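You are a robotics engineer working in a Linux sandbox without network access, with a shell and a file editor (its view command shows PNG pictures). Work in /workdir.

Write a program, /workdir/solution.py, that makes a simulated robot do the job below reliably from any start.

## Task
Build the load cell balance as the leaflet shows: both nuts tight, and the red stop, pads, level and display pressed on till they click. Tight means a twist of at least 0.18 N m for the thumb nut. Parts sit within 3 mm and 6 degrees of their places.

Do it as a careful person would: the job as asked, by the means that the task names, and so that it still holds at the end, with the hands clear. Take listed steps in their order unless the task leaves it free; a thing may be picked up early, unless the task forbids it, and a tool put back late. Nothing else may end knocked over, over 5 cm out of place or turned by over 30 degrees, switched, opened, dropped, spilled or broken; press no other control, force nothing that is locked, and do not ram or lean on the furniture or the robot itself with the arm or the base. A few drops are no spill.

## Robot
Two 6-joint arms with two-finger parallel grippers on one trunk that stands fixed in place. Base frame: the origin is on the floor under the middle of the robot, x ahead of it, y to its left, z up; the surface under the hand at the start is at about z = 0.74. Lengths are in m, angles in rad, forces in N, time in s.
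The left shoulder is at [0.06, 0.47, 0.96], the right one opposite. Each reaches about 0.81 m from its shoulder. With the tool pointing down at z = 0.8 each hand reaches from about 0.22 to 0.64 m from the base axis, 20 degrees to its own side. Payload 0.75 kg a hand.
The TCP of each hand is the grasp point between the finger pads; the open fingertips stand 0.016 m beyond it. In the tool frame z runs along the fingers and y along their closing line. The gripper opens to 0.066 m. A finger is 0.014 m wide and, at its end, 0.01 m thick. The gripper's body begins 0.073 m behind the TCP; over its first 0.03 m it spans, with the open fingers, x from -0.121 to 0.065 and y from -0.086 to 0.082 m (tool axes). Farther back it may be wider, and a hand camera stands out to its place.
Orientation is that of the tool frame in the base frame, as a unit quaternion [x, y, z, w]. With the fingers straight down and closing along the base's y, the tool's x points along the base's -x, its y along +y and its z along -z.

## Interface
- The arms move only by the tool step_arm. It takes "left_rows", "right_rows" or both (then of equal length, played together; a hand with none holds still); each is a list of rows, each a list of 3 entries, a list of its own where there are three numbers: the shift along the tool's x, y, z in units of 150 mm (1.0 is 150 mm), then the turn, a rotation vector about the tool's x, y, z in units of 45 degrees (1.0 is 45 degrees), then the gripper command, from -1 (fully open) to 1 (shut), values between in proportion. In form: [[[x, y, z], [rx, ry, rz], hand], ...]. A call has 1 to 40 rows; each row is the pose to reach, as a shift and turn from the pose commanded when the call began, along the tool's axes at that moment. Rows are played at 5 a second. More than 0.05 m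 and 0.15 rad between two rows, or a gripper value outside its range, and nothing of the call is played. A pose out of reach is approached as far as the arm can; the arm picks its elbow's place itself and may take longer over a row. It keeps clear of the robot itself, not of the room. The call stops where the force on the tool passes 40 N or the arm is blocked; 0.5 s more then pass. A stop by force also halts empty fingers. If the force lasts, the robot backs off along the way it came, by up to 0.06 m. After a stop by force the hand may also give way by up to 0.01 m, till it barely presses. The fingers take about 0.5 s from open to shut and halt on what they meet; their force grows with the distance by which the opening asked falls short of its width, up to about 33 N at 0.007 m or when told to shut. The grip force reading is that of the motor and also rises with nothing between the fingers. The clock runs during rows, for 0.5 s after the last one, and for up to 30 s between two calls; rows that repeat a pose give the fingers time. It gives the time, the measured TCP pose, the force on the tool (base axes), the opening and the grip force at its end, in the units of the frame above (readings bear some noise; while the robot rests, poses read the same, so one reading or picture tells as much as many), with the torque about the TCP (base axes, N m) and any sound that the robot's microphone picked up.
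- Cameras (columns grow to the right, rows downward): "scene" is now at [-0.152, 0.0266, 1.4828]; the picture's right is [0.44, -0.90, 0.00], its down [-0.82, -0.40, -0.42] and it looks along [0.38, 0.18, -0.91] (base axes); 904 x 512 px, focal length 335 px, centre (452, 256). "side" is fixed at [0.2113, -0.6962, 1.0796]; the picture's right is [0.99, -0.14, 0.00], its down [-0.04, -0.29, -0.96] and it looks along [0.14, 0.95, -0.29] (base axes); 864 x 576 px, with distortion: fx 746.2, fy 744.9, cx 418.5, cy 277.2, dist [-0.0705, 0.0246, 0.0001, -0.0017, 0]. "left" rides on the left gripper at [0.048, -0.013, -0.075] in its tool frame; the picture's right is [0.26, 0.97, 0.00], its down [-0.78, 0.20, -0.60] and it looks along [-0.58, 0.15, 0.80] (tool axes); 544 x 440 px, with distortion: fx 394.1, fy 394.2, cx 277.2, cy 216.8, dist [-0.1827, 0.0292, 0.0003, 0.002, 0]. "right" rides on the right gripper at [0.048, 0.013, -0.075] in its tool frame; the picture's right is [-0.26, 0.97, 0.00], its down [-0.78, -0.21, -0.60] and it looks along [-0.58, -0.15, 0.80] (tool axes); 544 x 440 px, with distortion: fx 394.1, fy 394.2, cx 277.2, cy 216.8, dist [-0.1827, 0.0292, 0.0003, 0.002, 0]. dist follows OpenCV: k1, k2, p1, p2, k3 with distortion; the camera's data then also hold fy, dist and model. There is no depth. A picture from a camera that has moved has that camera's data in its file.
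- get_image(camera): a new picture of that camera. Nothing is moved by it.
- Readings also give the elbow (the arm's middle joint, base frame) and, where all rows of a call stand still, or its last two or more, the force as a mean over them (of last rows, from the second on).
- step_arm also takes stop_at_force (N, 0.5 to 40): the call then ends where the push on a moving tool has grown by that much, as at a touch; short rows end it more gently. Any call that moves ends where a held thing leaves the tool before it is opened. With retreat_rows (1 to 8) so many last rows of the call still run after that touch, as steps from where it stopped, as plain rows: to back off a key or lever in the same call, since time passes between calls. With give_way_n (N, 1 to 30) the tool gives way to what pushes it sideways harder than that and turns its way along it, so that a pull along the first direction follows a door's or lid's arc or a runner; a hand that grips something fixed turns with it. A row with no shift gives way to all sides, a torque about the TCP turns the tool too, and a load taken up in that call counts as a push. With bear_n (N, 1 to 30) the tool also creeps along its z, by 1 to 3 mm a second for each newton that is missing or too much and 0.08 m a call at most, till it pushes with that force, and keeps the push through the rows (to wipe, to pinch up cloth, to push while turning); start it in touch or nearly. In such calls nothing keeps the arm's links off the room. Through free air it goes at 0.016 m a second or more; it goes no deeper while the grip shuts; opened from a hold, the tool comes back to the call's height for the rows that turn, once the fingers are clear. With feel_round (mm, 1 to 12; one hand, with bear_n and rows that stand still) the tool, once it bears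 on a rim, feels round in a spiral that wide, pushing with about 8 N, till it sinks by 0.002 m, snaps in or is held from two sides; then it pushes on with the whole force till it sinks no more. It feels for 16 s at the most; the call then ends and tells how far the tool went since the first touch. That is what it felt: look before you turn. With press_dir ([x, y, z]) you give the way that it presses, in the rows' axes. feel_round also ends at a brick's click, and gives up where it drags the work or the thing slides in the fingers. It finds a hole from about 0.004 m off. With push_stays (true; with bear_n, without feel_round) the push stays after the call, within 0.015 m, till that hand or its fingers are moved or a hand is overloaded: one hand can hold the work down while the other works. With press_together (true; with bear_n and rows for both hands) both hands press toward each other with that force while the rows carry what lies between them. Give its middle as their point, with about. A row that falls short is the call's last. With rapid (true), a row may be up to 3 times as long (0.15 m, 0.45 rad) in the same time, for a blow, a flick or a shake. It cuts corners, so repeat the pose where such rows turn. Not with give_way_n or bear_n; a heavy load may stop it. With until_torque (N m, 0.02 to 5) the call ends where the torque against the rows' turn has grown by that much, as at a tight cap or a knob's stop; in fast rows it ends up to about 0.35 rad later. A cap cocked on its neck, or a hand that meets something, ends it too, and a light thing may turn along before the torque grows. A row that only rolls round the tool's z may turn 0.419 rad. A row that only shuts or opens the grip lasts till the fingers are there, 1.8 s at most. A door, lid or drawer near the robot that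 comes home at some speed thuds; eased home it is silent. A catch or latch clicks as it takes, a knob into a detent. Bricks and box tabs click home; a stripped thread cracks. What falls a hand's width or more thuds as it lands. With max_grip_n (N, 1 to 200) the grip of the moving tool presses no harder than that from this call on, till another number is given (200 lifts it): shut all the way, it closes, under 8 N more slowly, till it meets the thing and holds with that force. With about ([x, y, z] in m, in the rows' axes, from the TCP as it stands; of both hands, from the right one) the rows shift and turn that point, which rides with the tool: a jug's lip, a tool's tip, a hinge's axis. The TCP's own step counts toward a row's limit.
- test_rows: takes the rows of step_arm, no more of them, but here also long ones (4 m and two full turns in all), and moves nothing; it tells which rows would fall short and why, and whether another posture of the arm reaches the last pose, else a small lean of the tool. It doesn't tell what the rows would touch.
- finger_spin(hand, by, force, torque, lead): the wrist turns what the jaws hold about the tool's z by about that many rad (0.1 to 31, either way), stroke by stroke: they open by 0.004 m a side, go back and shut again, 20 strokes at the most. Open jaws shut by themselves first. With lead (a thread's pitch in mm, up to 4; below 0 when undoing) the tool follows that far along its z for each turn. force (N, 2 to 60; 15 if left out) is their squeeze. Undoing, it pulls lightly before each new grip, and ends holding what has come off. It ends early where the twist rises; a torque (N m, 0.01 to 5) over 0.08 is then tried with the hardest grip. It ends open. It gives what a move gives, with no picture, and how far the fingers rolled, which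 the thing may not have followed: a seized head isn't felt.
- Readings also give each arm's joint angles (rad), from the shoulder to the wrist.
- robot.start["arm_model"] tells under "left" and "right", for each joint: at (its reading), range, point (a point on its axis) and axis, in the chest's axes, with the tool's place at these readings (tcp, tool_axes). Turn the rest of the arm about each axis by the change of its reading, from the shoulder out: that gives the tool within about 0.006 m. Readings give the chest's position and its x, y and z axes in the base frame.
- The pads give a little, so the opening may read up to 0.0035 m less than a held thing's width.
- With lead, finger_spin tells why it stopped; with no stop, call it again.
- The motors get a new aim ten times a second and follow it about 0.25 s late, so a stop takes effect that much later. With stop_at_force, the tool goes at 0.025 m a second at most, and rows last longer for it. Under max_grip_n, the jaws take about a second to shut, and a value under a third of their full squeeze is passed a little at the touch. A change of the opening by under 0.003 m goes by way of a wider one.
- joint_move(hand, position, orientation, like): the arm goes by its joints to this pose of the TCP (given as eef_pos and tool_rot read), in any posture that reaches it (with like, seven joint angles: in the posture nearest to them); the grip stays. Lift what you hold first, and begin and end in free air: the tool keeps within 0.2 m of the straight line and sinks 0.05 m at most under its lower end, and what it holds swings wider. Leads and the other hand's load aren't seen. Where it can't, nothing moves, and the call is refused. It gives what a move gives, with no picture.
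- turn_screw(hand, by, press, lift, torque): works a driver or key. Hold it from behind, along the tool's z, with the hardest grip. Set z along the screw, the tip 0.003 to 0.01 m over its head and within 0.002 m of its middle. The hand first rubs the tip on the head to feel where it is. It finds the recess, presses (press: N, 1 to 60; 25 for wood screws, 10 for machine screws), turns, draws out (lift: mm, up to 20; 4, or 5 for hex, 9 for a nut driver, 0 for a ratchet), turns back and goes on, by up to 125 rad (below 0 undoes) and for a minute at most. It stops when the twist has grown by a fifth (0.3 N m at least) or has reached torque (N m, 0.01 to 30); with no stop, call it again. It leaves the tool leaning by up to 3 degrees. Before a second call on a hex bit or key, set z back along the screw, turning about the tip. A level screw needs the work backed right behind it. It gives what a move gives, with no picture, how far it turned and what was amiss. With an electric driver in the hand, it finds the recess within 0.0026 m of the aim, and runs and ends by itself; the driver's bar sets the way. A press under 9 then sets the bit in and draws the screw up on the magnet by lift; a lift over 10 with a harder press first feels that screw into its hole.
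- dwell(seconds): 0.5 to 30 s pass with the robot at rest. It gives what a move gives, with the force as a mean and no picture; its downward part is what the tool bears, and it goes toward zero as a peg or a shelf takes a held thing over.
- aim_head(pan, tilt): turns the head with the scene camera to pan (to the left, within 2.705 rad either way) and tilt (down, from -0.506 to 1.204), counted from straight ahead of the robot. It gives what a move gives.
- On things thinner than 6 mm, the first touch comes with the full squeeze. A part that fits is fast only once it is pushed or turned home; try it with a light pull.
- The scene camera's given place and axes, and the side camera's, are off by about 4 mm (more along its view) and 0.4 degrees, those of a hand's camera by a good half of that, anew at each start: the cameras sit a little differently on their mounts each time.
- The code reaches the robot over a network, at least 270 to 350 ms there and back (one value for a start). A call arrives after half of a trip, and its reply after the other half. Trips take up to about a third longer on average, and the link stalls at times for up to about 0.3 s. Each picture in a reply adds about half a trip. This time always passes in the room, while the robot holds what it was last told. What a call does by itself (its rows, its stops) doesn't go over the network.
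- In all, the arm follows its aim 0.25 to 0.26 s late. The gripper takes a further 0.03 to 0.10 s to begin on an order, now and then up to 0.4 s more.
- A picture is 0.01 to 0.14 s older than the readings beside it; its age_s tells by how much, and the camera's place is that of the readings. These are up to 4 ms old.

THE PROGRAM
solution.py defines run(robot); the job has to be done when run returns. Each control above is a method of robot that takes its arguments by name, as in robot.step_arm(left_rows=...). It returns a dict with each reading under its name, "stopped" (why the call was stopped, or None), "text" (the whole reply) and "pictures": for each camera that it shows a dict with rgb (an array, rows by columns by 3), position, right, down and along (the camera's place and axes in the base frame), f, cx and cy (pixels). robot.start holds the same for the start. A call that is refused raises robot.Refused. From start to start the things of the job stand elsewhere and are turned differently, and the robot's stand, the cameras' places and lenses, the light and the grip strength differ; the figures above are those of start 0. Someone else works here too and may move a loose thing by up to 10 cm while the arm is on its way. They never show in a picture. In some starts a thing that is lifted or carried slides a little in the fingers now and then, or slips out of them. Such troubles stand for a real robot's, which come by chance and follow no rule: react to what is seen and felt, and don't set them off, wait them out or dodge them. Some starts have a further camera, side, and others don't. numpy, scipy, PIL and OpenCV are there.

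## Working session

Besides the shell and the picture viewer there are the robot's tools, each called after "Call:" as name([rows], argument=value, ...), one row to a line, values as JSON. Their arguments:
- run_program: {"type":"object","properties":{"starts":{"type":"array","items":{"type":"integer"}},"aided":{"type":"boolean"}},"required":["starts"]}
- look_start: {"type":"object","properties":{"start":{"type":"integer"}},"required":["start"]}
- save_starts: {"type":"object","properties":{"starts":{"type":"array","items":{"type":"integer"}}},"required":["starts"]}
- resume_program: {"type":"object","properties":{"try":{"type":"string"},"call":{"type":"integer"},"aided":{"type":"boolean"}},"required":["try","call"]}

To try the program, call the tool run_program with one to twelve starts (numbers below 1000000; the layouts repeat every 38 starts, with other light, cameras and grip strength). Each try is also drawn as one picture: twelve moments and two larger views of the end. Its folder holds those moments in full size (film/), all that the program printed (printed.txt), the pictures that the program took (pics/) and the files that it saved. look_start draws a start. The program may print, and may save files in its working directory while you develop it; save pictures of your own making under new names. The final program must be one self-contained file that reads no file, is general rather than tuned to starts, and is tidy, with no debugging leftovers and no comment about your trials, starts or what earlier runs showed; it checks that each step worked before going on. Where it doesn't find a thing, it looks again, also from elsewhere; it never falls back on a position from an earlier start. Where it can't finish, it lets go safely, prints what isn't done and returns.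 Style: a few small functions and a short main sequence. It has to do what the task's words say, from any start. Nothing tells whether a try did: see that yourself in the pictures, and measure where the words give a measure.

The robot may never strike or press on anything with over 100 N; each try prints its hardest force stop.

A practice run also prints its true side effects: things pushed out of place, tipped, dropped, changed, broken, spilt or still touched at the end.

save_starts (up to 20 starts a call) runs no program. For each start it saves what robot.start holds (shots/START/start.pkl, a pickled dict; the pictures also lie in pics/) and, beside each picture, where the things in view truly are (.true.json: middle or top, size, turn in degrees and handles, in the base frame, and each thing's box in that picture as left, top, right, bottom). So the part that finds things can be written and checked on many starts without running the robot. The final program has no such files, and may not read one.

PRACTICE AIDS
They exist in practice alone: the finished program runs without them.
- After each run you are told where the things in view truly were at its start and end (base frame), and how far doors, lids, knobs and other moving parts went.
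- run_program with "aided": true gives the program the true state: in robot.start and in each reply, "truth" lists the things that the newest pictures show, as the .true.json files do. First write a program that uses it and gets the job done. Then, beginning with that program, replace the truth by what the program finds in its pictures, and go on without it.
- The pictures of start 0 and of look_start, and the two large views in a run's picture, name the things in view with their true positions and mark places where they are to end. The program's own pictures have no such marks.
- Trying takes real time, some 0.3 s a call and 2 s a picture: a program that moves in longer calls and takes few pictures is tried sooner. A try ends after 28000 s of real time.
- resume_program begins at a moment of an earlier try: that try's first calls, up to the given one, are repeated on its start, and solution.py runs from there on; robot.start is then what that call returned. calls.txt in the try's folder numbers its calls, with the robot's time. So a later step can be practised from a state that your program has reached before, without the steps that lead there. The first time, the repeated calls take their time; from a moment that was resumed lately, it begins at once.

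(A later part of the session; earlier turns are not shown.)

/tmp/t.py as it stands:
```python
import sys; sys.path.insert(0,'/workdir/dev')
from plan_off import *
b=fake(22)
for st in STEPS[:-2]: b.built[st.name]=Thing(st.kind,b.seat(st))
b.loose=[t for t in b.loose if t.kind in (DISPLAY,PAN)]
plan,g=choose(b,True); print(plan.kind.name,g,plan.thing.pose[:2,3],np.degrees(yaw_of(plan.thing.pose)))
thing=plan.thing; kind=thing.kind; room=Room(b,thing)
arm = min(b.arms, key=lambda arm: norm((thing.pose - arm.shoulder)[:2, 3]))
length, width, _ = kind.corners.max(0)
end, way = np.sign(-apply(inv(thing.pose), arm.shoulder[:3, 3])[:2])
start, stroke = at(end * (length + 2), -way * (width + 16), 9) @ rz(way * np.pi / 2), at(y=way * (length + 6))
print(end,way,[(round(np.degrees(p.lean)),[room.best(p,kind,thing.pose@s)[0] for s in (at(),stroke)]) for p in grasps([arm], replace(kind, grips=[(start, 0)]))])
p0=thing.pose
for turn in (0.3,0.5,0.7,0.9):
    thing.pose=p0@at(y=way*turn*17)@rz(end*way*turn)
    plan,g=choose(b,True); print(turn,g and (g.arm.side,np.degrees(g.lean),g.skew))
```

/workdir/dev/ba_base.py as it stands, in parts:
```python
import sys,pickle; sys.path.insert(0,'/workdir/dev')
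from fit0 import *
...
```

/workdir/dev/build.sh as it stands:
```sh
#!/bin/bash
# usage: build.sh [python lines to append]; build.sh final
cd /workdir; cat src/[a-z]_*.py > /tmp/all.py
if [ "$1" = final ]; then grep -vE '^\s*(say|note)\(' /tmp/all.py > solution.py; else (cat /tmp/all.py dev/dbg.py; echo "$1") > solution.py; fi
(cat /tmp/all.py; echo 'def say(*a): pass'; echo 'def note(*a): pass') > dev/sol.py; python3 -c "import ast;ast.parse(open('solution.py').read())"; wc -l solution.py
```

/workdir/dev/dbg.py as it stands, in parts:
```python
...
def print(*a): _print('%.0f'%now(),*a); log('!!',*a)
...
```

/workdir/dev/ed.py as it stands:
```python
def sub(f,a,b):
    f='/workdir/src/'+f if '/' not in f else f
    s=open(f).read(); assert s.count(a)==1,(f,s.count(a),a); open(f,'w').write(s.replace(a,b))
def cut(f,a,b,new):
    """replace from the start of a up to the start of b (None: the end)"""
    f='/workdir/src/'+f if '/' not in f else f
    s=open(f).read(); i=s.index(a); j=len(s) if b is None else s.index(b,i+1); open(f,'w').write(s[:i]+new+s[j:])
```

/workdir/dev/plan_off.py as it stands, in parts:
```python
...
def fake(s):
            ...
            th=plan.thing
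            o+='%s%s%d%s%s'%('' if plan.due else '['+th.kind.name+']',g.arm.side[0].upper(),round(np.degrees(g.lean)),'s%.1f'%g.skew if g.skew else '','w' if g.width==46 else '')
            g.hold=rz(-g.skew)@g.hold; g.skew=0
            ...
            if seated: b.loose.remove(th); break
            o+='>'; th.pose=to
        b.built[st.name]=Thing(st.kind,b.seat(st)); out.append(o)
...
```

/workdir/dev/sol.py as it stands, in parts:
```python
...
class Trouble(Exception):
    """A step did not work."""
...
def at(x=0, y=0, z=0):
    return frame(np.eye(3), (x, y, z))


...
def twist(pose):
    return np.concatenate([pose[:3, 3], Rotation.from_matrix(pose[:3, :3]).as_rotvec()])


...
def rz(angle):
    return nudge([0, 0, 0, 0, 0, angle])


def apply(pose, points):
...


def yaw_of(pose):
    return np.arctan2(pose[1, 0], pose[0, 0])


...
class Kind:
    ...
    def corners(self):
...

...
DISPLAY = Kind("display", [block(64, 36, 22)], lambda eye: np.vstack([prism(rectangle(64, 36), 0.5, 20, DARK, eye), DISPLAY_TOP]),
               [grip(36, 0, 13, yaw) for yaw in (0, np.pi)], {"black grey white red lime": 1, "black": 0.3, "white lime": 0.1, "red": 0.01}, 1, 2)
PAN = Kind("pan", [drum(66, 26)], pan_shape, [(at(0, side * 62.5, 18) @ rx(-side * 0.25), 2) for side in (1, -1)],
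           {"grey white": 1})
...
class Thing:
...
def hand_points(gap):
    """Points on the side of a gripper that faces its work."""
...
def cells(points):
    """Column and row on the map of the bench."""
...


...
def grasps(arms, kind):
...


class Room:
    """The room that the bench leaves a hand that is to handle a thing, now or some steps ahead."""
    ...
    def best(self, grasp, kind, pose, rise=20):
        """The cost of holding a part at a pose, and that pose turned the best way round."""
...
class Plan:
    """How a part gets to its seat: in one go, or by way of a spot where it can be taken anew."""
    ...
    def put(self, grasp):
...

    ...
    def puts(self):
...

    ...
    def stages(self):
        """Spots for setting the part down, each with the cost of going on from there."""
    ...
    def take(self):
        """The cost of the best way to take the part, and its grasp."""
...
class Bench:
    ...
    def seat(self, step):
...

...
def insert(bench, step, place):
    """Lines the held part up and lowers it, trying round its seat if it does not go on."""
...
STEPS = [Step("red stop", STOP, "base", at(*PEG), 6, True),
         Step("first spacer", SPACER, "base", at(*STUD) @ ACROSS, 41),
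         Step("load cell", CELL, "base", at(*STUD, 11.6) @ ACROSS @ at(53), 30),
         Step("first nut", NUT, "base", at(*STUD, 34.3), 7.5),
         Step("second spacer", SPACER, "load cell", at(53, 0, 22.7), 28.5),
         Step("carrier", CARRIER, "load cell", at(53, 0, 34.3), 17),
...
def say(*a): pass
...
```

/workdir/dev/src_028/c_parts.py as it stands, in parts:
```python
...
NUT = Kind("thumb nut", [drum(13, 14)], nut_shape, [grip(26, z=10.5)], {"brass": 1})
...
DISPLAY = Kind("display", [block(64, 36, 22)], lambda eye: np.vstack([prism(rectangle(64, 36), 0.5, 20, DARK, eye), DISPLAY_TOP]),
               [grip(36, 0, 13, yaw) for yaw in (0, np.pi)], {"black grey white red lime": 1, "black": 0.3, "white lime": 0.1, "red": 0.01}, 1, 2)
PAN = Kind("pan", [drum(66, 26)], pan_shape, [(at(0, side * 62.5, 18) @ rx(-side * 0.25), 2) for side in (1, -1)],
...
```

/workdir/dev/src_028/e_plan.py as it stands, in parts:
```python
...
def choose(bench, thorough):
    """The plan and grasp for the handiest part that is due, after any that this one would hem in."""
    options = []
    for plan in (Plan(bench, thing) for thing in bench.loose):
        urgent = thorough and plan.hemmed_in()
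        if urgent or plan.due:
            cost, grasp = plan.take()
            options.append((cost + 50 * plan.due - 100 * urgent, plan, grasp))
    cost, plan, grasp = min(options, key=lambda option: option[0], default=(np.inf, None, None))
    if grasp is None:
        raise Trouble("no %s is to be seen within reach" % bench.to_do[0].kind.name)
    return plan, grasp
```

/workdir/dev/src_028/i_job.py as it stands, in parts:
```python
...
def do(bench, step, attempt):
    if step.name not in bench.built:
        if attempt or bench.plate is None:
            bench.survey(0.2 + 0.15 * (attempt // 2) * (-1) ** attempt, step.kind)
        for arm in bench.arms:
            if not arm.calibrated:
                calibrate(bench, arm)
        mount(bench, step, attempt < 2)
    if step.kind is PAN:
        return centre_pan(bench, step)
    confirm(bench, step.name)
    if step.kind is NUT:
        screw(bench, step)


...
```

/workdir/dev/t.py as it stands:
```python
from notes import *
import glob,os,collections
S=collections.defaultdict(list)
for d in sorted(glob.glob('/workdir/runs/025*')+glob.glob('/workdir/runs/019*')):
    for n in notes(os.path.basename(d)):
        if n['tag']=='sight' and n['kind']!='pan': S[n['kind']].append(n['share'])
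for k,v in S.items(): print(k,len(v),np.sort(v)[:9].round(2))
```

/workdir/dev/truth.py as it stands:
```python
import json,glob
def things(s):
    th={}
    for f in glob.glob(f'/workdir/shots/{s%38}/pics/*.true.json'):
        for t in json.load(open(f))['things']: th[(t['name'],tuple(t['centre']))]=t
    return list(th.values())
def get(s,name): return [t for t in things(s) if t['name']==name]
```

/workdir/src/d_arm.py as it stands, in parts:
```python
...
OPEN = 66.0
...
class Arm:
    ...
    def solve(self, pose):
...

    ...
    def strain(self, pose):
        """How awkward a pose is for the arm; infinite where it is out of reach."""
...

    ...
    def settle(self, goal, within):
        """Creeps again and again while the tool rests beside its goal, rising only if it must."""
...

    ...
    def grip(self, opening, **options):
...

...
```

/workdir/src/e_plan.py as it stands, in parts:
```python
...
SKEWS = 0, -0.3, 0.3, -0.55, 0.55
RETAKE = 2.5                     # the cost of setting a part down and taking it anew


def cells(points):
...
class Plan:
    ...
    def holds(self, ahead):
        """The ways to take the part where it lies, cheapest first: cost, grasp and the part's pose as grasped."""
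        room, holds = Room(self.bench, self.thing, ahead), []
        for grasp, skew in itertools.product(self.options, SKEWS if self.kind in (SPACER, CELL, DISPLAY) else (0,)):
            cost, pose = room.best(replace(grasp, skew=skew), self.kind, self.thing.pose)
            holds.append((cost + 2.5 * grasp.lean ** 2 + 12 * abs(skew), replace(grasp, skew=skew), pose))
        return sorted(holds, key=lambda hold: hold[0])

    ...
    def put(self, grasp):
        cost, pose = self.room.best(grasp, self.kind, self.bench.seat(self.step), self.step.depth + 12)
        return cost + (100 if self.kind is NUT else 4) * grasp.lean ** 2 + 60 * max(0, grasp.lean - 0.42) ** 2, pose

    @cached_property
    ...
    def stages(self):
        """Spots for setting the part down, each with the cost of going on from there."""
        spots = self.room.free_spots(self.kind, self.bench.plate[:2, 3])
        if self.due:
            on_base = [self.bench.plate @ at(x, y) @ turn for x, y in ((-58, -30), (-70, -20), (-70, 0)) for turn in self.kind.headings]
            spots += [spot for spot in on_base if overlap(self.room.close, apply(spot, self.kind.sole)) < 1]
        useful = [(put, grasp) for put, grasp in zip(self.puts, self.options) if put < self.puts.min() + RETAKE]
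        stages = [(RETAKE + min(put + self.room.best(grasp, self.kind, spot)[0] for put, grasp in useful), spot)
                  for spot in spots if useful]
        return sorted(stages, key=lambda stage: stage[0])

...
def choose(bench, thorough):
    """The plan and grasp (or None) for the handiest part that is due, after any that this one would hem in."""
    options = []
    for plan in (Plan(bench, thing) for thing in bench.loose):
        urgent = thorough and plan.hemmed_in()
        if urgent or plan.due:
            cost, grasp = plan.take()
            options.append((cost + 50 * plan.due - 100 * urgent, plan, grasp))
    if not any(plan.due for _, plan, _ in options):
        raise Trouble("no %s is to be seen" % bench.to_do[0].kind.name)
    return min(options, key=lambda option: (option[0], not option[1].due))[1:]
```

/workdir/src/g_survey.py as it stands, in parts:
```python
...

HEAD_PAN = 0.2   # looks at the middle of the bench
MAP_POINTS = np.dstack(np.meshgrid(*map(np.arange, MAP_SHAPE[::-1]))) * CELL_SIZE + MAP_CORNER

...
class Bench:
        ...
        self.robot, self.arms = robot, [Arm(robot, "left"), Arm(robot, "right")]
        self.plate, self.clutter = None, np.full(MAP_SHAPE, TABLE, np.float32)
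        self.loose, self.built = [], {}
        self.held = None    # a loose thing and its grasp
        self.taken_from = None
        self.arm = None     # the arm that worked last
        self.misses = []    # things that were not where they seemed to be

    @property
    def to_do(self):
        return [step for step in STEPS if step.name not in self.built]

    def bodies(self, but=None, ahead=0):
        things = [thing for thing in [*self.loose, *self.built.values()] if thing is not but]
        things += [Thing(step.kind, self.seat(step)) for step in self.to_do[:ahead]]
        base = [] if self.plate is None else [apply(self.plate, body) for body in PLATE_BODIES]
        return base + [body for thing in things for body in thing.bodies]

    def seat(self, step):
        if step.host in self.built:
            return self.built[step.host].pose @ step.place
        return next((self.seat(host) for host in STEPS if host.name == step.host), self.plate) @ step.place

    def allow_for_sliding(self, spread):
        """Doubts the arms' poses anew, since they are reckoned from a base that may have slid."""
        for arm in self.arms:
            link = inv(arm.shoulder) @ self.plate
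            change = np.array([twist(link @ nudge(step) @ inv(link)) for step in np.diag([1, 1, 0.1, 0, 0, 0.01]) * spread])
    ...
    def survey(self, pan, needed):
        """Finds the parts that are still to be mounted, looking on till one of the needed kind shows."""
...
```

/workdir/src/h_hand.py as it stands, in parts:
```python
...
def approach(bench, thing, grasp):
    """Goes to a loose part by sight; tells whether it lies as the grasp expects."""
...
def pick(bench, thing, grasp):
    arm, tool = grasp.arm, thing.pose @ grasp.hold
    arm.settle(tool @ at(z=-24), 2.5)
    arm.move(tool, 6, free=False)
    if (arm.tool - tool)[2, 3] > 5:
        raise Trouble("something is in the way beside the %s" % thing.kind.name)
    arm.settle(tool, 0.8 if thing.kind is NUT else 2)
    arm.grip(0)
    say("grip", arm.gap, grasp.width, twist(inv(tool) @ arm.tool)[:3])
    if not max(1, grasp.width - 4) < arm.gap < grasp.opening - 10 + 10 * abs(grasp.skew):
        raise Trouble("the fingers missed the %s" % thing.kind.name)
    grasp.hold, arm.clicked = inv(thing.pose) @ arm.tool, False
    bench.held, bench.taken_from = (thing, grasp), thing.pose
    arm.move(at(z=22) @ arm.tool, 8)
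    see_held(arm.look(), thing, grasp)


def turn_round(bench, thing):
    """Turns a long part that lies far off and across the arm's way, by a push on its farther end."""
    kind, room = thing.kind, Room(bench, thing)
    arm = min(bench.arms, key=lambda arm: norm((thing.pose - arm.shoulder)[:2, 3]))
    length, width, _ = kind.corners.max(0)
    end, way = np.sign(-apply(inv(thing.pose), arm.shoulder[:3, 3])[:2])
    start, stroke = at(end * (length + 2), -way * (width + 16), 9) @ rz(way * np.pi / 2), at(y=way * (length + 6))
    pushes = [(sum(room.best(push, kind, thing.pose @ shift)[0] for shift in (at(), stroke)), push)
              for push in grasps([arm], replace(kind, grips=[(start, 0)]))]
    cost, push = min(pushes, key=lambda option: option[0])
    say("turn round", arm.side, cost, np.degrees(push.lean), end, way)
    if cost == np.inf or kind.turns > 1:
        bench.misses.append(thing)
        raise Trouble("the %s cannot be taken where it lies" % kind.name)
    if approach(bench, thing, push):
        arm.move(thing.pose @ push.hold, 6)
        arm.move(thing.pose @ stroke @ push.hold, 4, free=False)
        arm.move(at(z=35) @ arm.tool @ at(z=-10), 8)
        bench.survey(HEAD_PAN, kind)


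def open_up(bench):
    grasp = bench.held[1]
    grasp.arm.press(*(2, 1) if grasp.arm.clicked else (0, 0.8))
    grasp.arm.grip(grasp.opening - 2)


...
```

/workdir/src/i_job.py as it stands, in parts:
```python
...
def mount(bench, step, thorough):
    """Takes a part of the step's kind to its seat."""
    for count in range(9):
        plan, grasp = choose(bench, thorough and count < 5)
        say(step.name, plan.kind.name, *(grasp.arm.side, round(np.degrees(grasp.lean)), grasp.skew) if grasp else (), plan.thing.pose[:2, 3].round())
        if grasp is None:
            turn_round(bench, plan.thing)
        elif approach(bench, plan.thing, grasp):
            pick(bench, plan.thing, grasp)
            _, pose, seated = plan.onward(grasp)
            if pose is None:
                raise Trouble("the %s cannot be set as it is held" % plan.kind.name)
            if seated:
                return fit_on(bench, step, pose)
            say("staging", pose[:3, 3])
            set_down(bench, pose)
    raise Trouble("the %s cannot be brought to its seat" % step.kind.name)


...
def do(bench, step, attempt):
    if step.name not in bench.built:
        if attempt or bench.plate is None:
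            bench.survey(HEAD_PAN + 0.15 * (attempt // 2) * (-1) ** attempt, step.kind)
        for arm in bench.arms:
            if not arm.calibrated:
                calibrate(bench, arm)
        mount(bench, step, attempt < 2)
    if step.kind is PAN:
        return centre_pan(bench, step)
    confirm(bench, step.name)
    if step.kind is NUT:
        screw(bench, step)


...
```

View /workdir/shots/22/pics/000_scene.png

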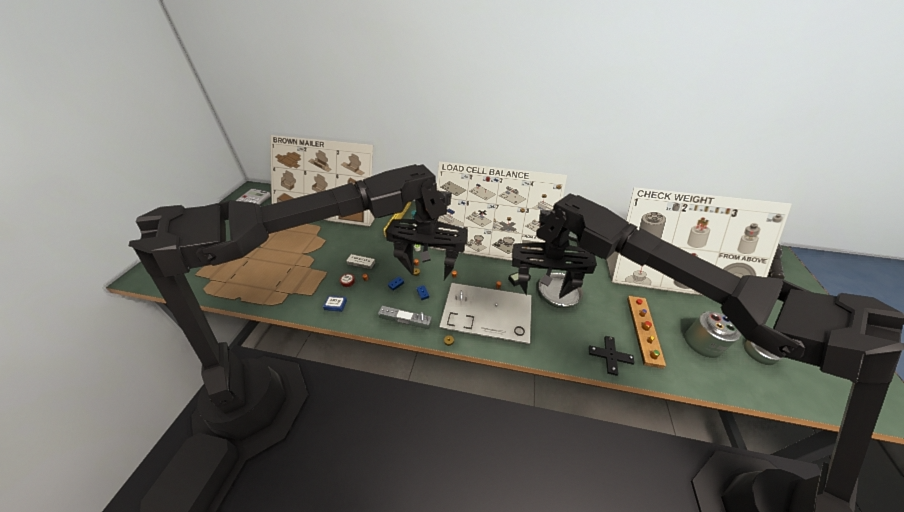

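```bash
cd /workdir; cat >> /tmp/t.py <<'E'
thing.pose=p0
print([(t.kind.name,t.pose[:2,3]) for t in b.loose])
def why(p,pose):
    tool=pose@p.hold; pts=hand_points(p.opening); hand=apply(tool,pts)-np.where(pts[:,2:]<-20,(0,0,6),0)
    c,r=cells(hand).T; o=room.close[r,c]-hand[:,2]
    return (round(np.degrees(p.lean)),round(p.arm.strain(tool),1),round(p.arm.strain(at(z=20)@tool),1),round(o.max()),pts[o.argmax()].round().tolist(),hand[o.argmax()].round().tolist(),p.arm.solve(tool).round(2).tolist())
for p in grasps([arm], replace(kind, grips=[(start, 0)])):
    if p.lean>0.4: print(why(p,p0),why(p,p0@stroke),sep='\n')
for turn in (0.7,1.2):
  pose=p0@at(y=way*turn*17)@rz(end*way*turn); print(turn,pose[:2,3],np.degrees(yaw_of(pose)))
  for p in grasps([arm],kind):
    for sk in 0,0.55,-0.55:
      w=why(replace(p,skew=sk),pose@rz(sk))
      if w[1]<99: print(sk,w)
E
dev/py /tmp/t.py | tail -n +7
```

```text
[('pan', array([ 586., -181.])), ('display', array([619., -56.]))]
(25, np.float64(0.4), np.float64(0.4), 22, [8.0, -12.0, 16.0], [618.0, -115.0, 744.0], [0.57, 1.29, 0.62, 0.05, 0.79, -0.12])
(25, inf, inf, -4, [8.0, 7.0, 16.0], [636.0, -77.0, 744.0], [0.58, 1.5, 0.2, 0.04, 1.01, -0.1])
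(30, np.float64(0.0), np.float64(0.0), 22, [8.0, -12.0, 16.0], [619.0, -115.0, 744.0], [0.57, 1.23, 0.78, 0.08, 0.61, -0.15])
(30, inf, inf, -4, [8.0, 7.0, 16.0], [637.0, -76.0, 744.0], [0.58, 1.46, 0.31, 0.06, 0.85, -0.11])
(35, np.float64(0.0), np.float64(0.0), 22, [8.0, -17.0, 16.0], [622.0, -118.0, 744.0], [0.57, 1.19, 0.9, 0.13, 0.45, -0.19])
(35, np.float64(0.8), np.float64(0.7), -3, [24.0, -18.0, -33.0], [621.0, -121.0, 769.0], [0.57, 1.36, 0.54, 0.09, 0.63, -0.14])
(40, inf, np.float64(0.0), 15, [12.0, -7.0, 4.0], [608.0, -116.0, 751.0], [0.57, 1.16, 1.0, 0.22, 0.29, -0.29])
(40, np.float64(0.1), np.float64(0.1), 3, [67.0, -25.0, -66.0], [580.0, -161.0, 763.0], [0.57, 1.31, 0.69, 0.14, 0.45, -0.19])
0.7 [628.377 -48.674] -11.892954340842376
0.55 (35, np.float64(2.2), np.float64(2.1), 28, [30.0, 87.0, -70.0], [534.0, 10.0, 799.0], [0.7, 1.44, 0.37, -0.29, 0.77, 0.5])
0.55 (40, np.float64(0.7), np.float64(0.6), 35, [30.0, 87.0, -70.0], [530.0, 9.0, 793.0], [0.71, 1.37, 0.56, -0.42, 0.59, 0.64])
1.2 [635.075 -43.441] 16.754935415698785
0 (40, np.float64(1.9), np.float64(1.7), 35, [30.0, 72.0, -70.0], [544.0, 5.0, 793.0], [0.72, 1.44, 0.41, -0.43, 0.69, 0.67])
0.55 (40, np.float64(1.1), np.float64(1.0), -1, [67.0, -25.0, -66.0], [588.0, -134.0, 767.0], [0.59, 1.4, 0.5, 0.29, 0.58, -0.44])
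```

```bash
cd /workdir; cat > /tmp/t.py <<'E'
import sys; sys.path.insert(0,'/workdir/dev')
from plan_off import *
b=fake(22)
thing=[t for t in b.loose if t.kind is DISPLAY][0]; kind=thing.kind; room=Room(b,thing); p0=thing.pose
print([(t.kind.name,t.pose[:2,3].round().tolist()) for t in b.loose if norm((t.pose-p0)[:2,3])<200])
arm = min(b.arms, key=lambda arm: norm((thing.pose - arm.shoulder)[:2, 3]))
length, width, _ = kind.corners.max(0)
way=1
for end in 1,-1:
  for out in 2,-8:
    start, stroke = at(end * (length + out), -way * (width + 14), 9) @ rz(way * np.pi / 2), at(y=way * (length + 4))
    print(end,out,[(round(np.degrees(p.lean)),np.round([room.best(p,kind,p0@s)[0] for s in (at(),stroke)],1).tolist()) for p in grasps([arm], replace(kind, grips=[(start, 0)])) if p.lean>0.4])
  for turn in (0.5,0.7,0.9,1.2):
    thing.pose=p0@at(y=way*turn*17)@rz(end*way*turn)
    c,g=Plan(b,thing).take(); print('  ',turn,c,g and (g.arm.side,np.degrees(g.lean),g.skew))
thing.pose=p0
for p in grasps([arm], replace(kind, grips=[grip(64,0,13,np.pi/2)])):
    if p.lean>0.4: print(np.degrees(p.lean),room.best(p,kind,p0)[0])
print([t for t in things(22) if 'display' in t['name']])
E
dev/py /tmp/t.py
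```

```text
[('pan', [586.0, -181.0]), ('display', [619.0, -56.0]), ('pad', [575.0, 8.0])]
1 2 [(25, [inf, inf]), (30, [inf, inf]), (35, [inf, 1.8]), (40, [inf, inf])]
1 -8 [(25, [inf, inf]), (30, [inf, inf]), (35, [inf, 1.7]), (40, [inf, inf])]
   0.5 inf None
   0.7 inf None
   0.9 inf None
   1.2 inf None
-1 2 [(25, [inf, inf]), (30, [inf, 4.7]), (35, [inf, 1.2]), (40, [inf, 0.2])]
-1 -8 [(25, [0.8, inf]), (30, [0.1, 4.6]), (35, [0.2, 1.2]), (40, [inf, 0.4])]
   0.5 inf None
   0.7 inf None
   0.9 inf None
   1.2 inf None
25.0 inf
29.999999999999996 3.3503914955612393
35.0 0.8427253870581168
40.0 0.2909321000847534
[{'name': 'display module', 'centre': [0.619, -0.056, 0.751], 'size': [0.064, 0.036, 0.022], 'yaw': -52.0, 'tilt': 0, 'foot_top_z': [0.74, 0.762]}]
```

```bash
cd /workdir; cat > /tmp/e.py <<'E'
import sys; sys.path.insert(0,'/workdir/dev')
from ed import *
cut('h_hand.py','def turn_round','def open_up','')
sub('e_plan.py','''    if not any(plan.due for _, plan, _ in options):
        raise Trouble("no %s is to be seen" % bench.to_do[0].kind.name)
    return min(options, key=lambda option: (option[0], not option[1].due))[1:]

''','''    cost, plan, grasp = min(options, key=lambda option: option[0], default=(np.inf, None, None))
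    if grasp is None:
        raise Trouble("no %s is to be seen within reach" % bench.to_do[0].kind.name)
    return plan, grasp

''')
sub('e_plan.py','''"""The plan and grasp (or None) for the handiest''','''"""The plan and grasp for the handiest''')
sub('g_survey.py','''HEAD_PAN = 0.2   # looks at the middle of the bench
''','')
sub('i_job.py','bench.survey(HEAD_PAN + 0.15','bench.survey(0.2 + 0.15')
sub('i_job.py','''        say(step.name, plan.kind.name, *(grasp.arm.side, round(np.degrees(grasp.lean)), grasp.skew) if grasp else (), plan.thing.pose[:2, 3].round())
        if grasp is None:
            turn_round(bench, plan.thing)
        elif approach(bench, plan.thing, grasp):
''','''        say(step.name, plan.kind.name, grasp.arm.side, round(np.degrees(grasp.lean)), grasp.skew, grasp.width, plan.thing.pose[:2, 3].round())
        if approach(bench, plan.thing, grasp):
''')
sub('c_parts.py','''               [grip(36, 0, 13, yaw) for yaw in (0, np.pi)], {"black''','''               [grip(64 if k % 2 else 36, 0, 13, k * np.pi / 2) for k in range(4)],
               {"black''')
sub('e_plan.py','''    @property
    def opening(self):
        return min(OPEN, (self.width + 14 * abs(np.sin(self.skew))) / np.cos(self.skew) + 14)
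''','''    @property
    def span(self):
        return (self.width + 14 * abs(np.sin(self.skew))) / np.cos(self.skew)

    @property
    def opening(self):
        return min(OPEN, self.span + 14)

    @property
    def tight(self):
        return self.span > OPEN - 6
''')
sub('e_plan.py','''            cost, pose = room.best(replace(grasp, skew=skew), self.kind, self.thing.pose)
            holds.append((cost + 2.5 * grasp.lean ** 2 + 12 * abs(skew), replace(grasp, skew=skew), pose))
''','''            grasp = replace(grasp, skew=skew)
            if grasp.span < OPEN:
                cost, pose = room.best(grasp, self.kind, self.thing.pose)
                holds.append((cost + 2.5 * grasp.lean ** 2 + 12 * abs(skew) + 12 * grasp.tight, grasp, pose))
''')
sub('e_plan.py','''        return cost + (100 if self.kind is NUT else 4) * grasp.lean ** 2 + 60 * max(0, grasp.lean - 0.42) ** 2, pose
''','''        cost += (100 if self.kind is NUT else 4) * grasp.lean ** 2 + 60 * max(0, grasp.lean - 0.42) ** 2
        return cost + 20 * grasp.tight, pose
''')
sub('h_hand.py','''    arm.settle(tool @ at(z=-24), 2.5)
''','''    arm.settle(tool @ at(z=-24), 0.4 if grasp.tight else 2.5)
    say("over", twist(inv(tool) @ arm.tool)[:3])
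''')
sub('h_hand.py','''< arm.gap < grasp.opening - 10 + 10 * abs(grasp.skew):''','''< arm.gap < grasp.span + 4 + 10 * abs(grasp.skew):''')
sub('h_hand.py','''grasp.arm.grip(grasp.opening - 2)''','''grasp.arm.grip(grasp.width + 12)''')
E
python3 /tmp/e.py; dev/build.sh; sed -i "s/'w' if g.width==46 else ''/'w' if g.width in (46,64) else ''/" dev/plan_off.py; dev/py dev/plan_off.py 22 & dev/py dev/plan_off.py 26; wait; grep -n "" src/e_plan.py | tail -8;  head -3 src/f_move.py
```

```text
1518 solution.py
22 [465.  30.] 42s stop:L25 spacer:L0 cell:[pad]R40>L10 nut:L0 spacer:L25 carrier:R25 nut:L15 p1:R15 p2:L25 p3:L10 p4:L15 level:L25 display:FAIL pan:R0
26 [465.  30.] 43s stop:L20 spacer:L10 cell:L10 nut:L20>L0 spacer:L25 carrier:R25 nut:R40>L15 p1:R15 p2:L25 p3:L10 p4:L30 level:L20 display:R15>L5 pan:R0
162:        if urgent or plan.due:
163:            cost, grasp = plan.take()
164:            options.append((cost + 50 * plan.due - 100 * urgent, plan, grasp))
165:    cost, plan, grasp = min(options, key=lambda option: option[0], default=(np.inf, None, None))
166:    if grasp is None:
167:        raise Trouble("no %s is to be seen within reach" % bench.to_do[0].kind.name)
168:    return plan, grasp
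169:

# ---------------------------------------------------------------- getting about
```

```bash
cd /workdir; cat > /tmp/t.py <<'E'
import sys; sys.path.insert(0,'/workdir/dev')
from plan_off import *
b=fake(22)
thing=[t for t in b.loose if t.kind is DISPLAY][0]
def show(tag):
    p=Plan(b,thing); h=[p.holds(k)[0] for k in (0,1)]
    print(tag,[(round(x[0],1),round(np.degrees(x[1].lean)),x[1].width) for x in h],p.puts.min(),[(round(c,1),s[:2,3].round().tolist()) for c,s in p.stages[:3]],p.take()[0])
for k,st in enumerate(STEPS[:8]):
    if k==2: b.loose=[t for t in b.loose if norm(t.pose[:2,3]-(575,8))>5]
    show(st.name); b.built[st.name]=Thing(st.kind,b.seat(st))
E
dev/py /tmp/t.py
```

```text
red stop [(np.float64(13.5), 40, 64), (np.float64(13.5), 40, 64)] 0.05739237757849516 [(np.float64(2.7), [600.0, 214.0]), (np.float64(2.9), [600.0, 214.0]), (np.float64(2.9), [600.0, 214.0])] inf
first spacer [(np.float64(13.5), 40, 64), (np.float64(13.5), 40, 64)] 0.05739237757849516 [(np.float64(2.7), [600.0, 214.0]), (np.float64(2.9), [600.0, 214.0]), (np.float64(2.9), [600.0, 214.0])] inf
load cell [(np.float64(13.5), 40, 64), (np.float64(13.5), 40, 64)] 0.05739237757849516 [(np.float64(2.7), [600.0, 214.0]), (np.float64(2.9), [600.0, 214.0]), (np.float64(2.9), [600.0, 214.0])] inf
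first nut [(np.float64(13.5), 40, 64), (np.float64(13.5), 40, 64)] 0.05739237757849516 [(np.float64(2.7), [600.0, 214.0]), (np.float64(2.9), [600.0, 214.0]), (np.float64(2.9), [600.0, 214.0])] inf
second spacer [(np.float64(13.5), 40, 64), (np.float64(13.5), 40, 64)] 0.05739237757849516 [(np.float64(2.7), [600.0, 214.0]), (np.float64(2.9), [600.0, 214.0]), (np.float64(2.9), [600.0, 214.0])] inf
carrier [(np.float64(13.5), 40, 64), (np.float64(14.3), 40, 64)] 0.05739237757849516 [(np.float64(2.7), [600.0, 214.0]), (np.float64(2.9), [600.0, 214.0]), (np.float64(2.9), [600.0, 214.0])] inf
second nut [(np.float64(14.3), 40, 64), (np.float64(14.3), 40, 64)] 0.05739237757849516 [(np.float64(2.7), [600.0, 214.0]), (np.float64(2.9), [600.0, 214.0]), (np.float64(2.9), [600.0, 214.0])] inf
pad 1 [(np.float64(14.3), 40, 64), (np.float64(14.3), 35, 64)] 0.05739237757849516 [(np.float64(2.7), [600.0, 214.0]), (np.float64(2.9), [600.0, 214.0]), (np.float64(2.9), [600.0, 214.0])] inf
```

```bash
cd /workdir; cat > /tmp/t.py <<'E'
import sys; sys.path.insert(0,'/workdir/dev')
from plan_off import *
b=fake(22)
thing=[t for t in b.loose if t.kind is DISPLAY][0]
for st in STEPS[:-2]: b.built[st.name]=Thing(st.kind,b.seat(st))
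b.loose=[t for t in b.loose if t.kind in (DISPLAY,PAN)]
p=Plan(b,thing); H=[h for h in p.holds(0) if h[0]<99]
print([(round(x[0],1),round(np.degrees(x[1].lean)),x[1].width,x[1].arm.side) for x in H])
import collections
S=collections.defaultdict(list)
for c,s in p.stages: S[tuple(s[:2,3].round())].append((c,round(np.degrees(yaw_of(s))),min(p.room.best(h[1],DISPLAY,s)[0] for h in H)))
for k,v in S.items(): print(k,[(y,round(c,1),round(d,1)) for c,y,d in sorted(v,key=lambda x:x[1]) if c<99 or d<99])
print([p.put(h[1])[0] for h in H])
E
dev/py /tmp/t.py | sed 's/np.float64//g'
```

```text
[((14.3), 35, 64, 'right'), ((15.6), 40, 64, 'right'), ((16.6), 30, 64, 'right')]
((528.0), (211.0)) [(-150, (3.0), inf), (-120, (2.8), inf), (-90, (2.7), inf), (-60, (2.6), inf), (-30, (2.6), inf), (0, (2.6), inf), (30, (2.7), inf), (60, (2.8), inf), (90, (3.0), inf), (120, (3.1), inf), (150, (3.1), inf), (180, (3.1), inf)]
((465.0), (211.0)) [(-150, (3.0), inf), (-120, (2.8), inf), (-90, (2.7), inf), (-60, (2.6), inf), (-30, (2.6), inf), (0, (2.6), inf), (30, (2.7), inf), (60, (2.8), inf), (90, (3.0), inf), (120, (3.1), inf), (150, (3.1), inf), (180, (3.1), inf)]
((402.0), (211.0)) [(-150, (2.9), inf), (-120, (2.8), inf), (-90, (2.6), inf), (-60, (2.6), inf), (-30, (2.6), inf), (0, (2.6), inf), (30, (2.7), inf), (60, (2.8), inf), (90, (3.0), inf), (120, (3.1), inf), (150, (3.1), inf), (180, (3.1), inf)]
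((395.0), (30.0)) [(-30, (2.6), inf), (0, (2.7), inf), (150, (3.1), inf), (180, (3.0), inf)]
((395.0), (10.0)) [(-120, (inf), (2.2)), (-90, (inf), (0.2)), (-60, (inf), (0.1)), (0, (2.7), inf), (180, (3.1), inf)]
((606.0), (157.0)) [(-90, (6.4), inf), (-60, (3.4), inf), (-30, (3.1), inf), (0, (3.4), inf), (30, (6.5), inf), (120, (4.5), inf), (150, (4.7), inf), (180, (4.5), inf)]
((606.0), (94.0)) [(-60, (4.9), inf), (-30, (4.9), inf), (0, (8.3), inf)]
((606.0), (31.0)) []
((606.0), (-32.0)) []
((465.0), (-152.0)) [(-150, (inf), (0.7)), (-120, (inf), (0.3)), (-90, (inf), (0.2)), (-30, (inf), (0.8)), (0, (inf), (0.9)), (30, (inf), (0.5)), (60, (inf), (0.5)), (180, (inf), (5.3))]
((407.0), (0.0)) [(-90, (inf), (0.8))]
[(inf), (inf), (inf)]
```

```bash
cd /workdir; cat > /tmp/e.py <<'E'
import sys; sys.path.insert(0,'/workdir/dev')
from ed import *
sub('e_plan.py','''        stages = [(RETAKE + min(put + self.room.best(grasp, self.kind, spot)[0] for put, grasp in useful), spot)
                  for spot in spots if useful]
''','''        at_worst = [RELAY if self.due else np.inf]
        stages = [(RETAKE + min(at_worst + [put + self.room.best(grasp, self.kind, spot)[0] for put, grasp in useful]), spot)
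                  for spot in spots if useful]
''')
sub('e_plan.py','''taking it anew
''','''taking it anew
RELAY = 30.0                     # and of doing so at a spot from which it cannot get to its seat either
''')
E
python3 /tmp/e.py; sed -i '$ d' src/e_plan.py; sed -i '1i\\' src/f_move.py; dev/build.sh; sed -i "s/o+='>'; th.pose=to/o+='>(%d,%d)'%tuple(to[:2,3]); th.pose=to/" dev/plan_off.py; dev/py dev/plan_off.py 22 & dev/py dev/plan_off.py 21; wait; grep -n -B4 "getting about" solution.py
```

```text
1520 solution.py
22 [465.  30.] 44s stop:L25 spacer:L0 cell:[pad]R40>(465,-122)L10 nut:L0 spacer:L25 carrier:R25 nut:L15 p1:R15 p2:L25 p3:L10 p4:L15 level:L25 display:R35w>(395,10)L10s0.3 pan:R0
21 [465. -20.] 61s stop:L40>(407,-50)R15 spacer:L10 cell:L20 nut:L5 spacer:L10w>(395,-20)R15 carrier:R10 nut:L10>(395,-20)R7 p1:R5 p2:R20 p3:L20 p4:L25 level:L10>(395,-20)R5 display:R35>(395,-20)L10 pan:R2
780-        raise Trouble("no %s is to be seen within reach" % bench.to_do[0].kind.name)
781-    return plan, grasp
782-
783-
784:# ---------------------------------------------------------------- getting about
```

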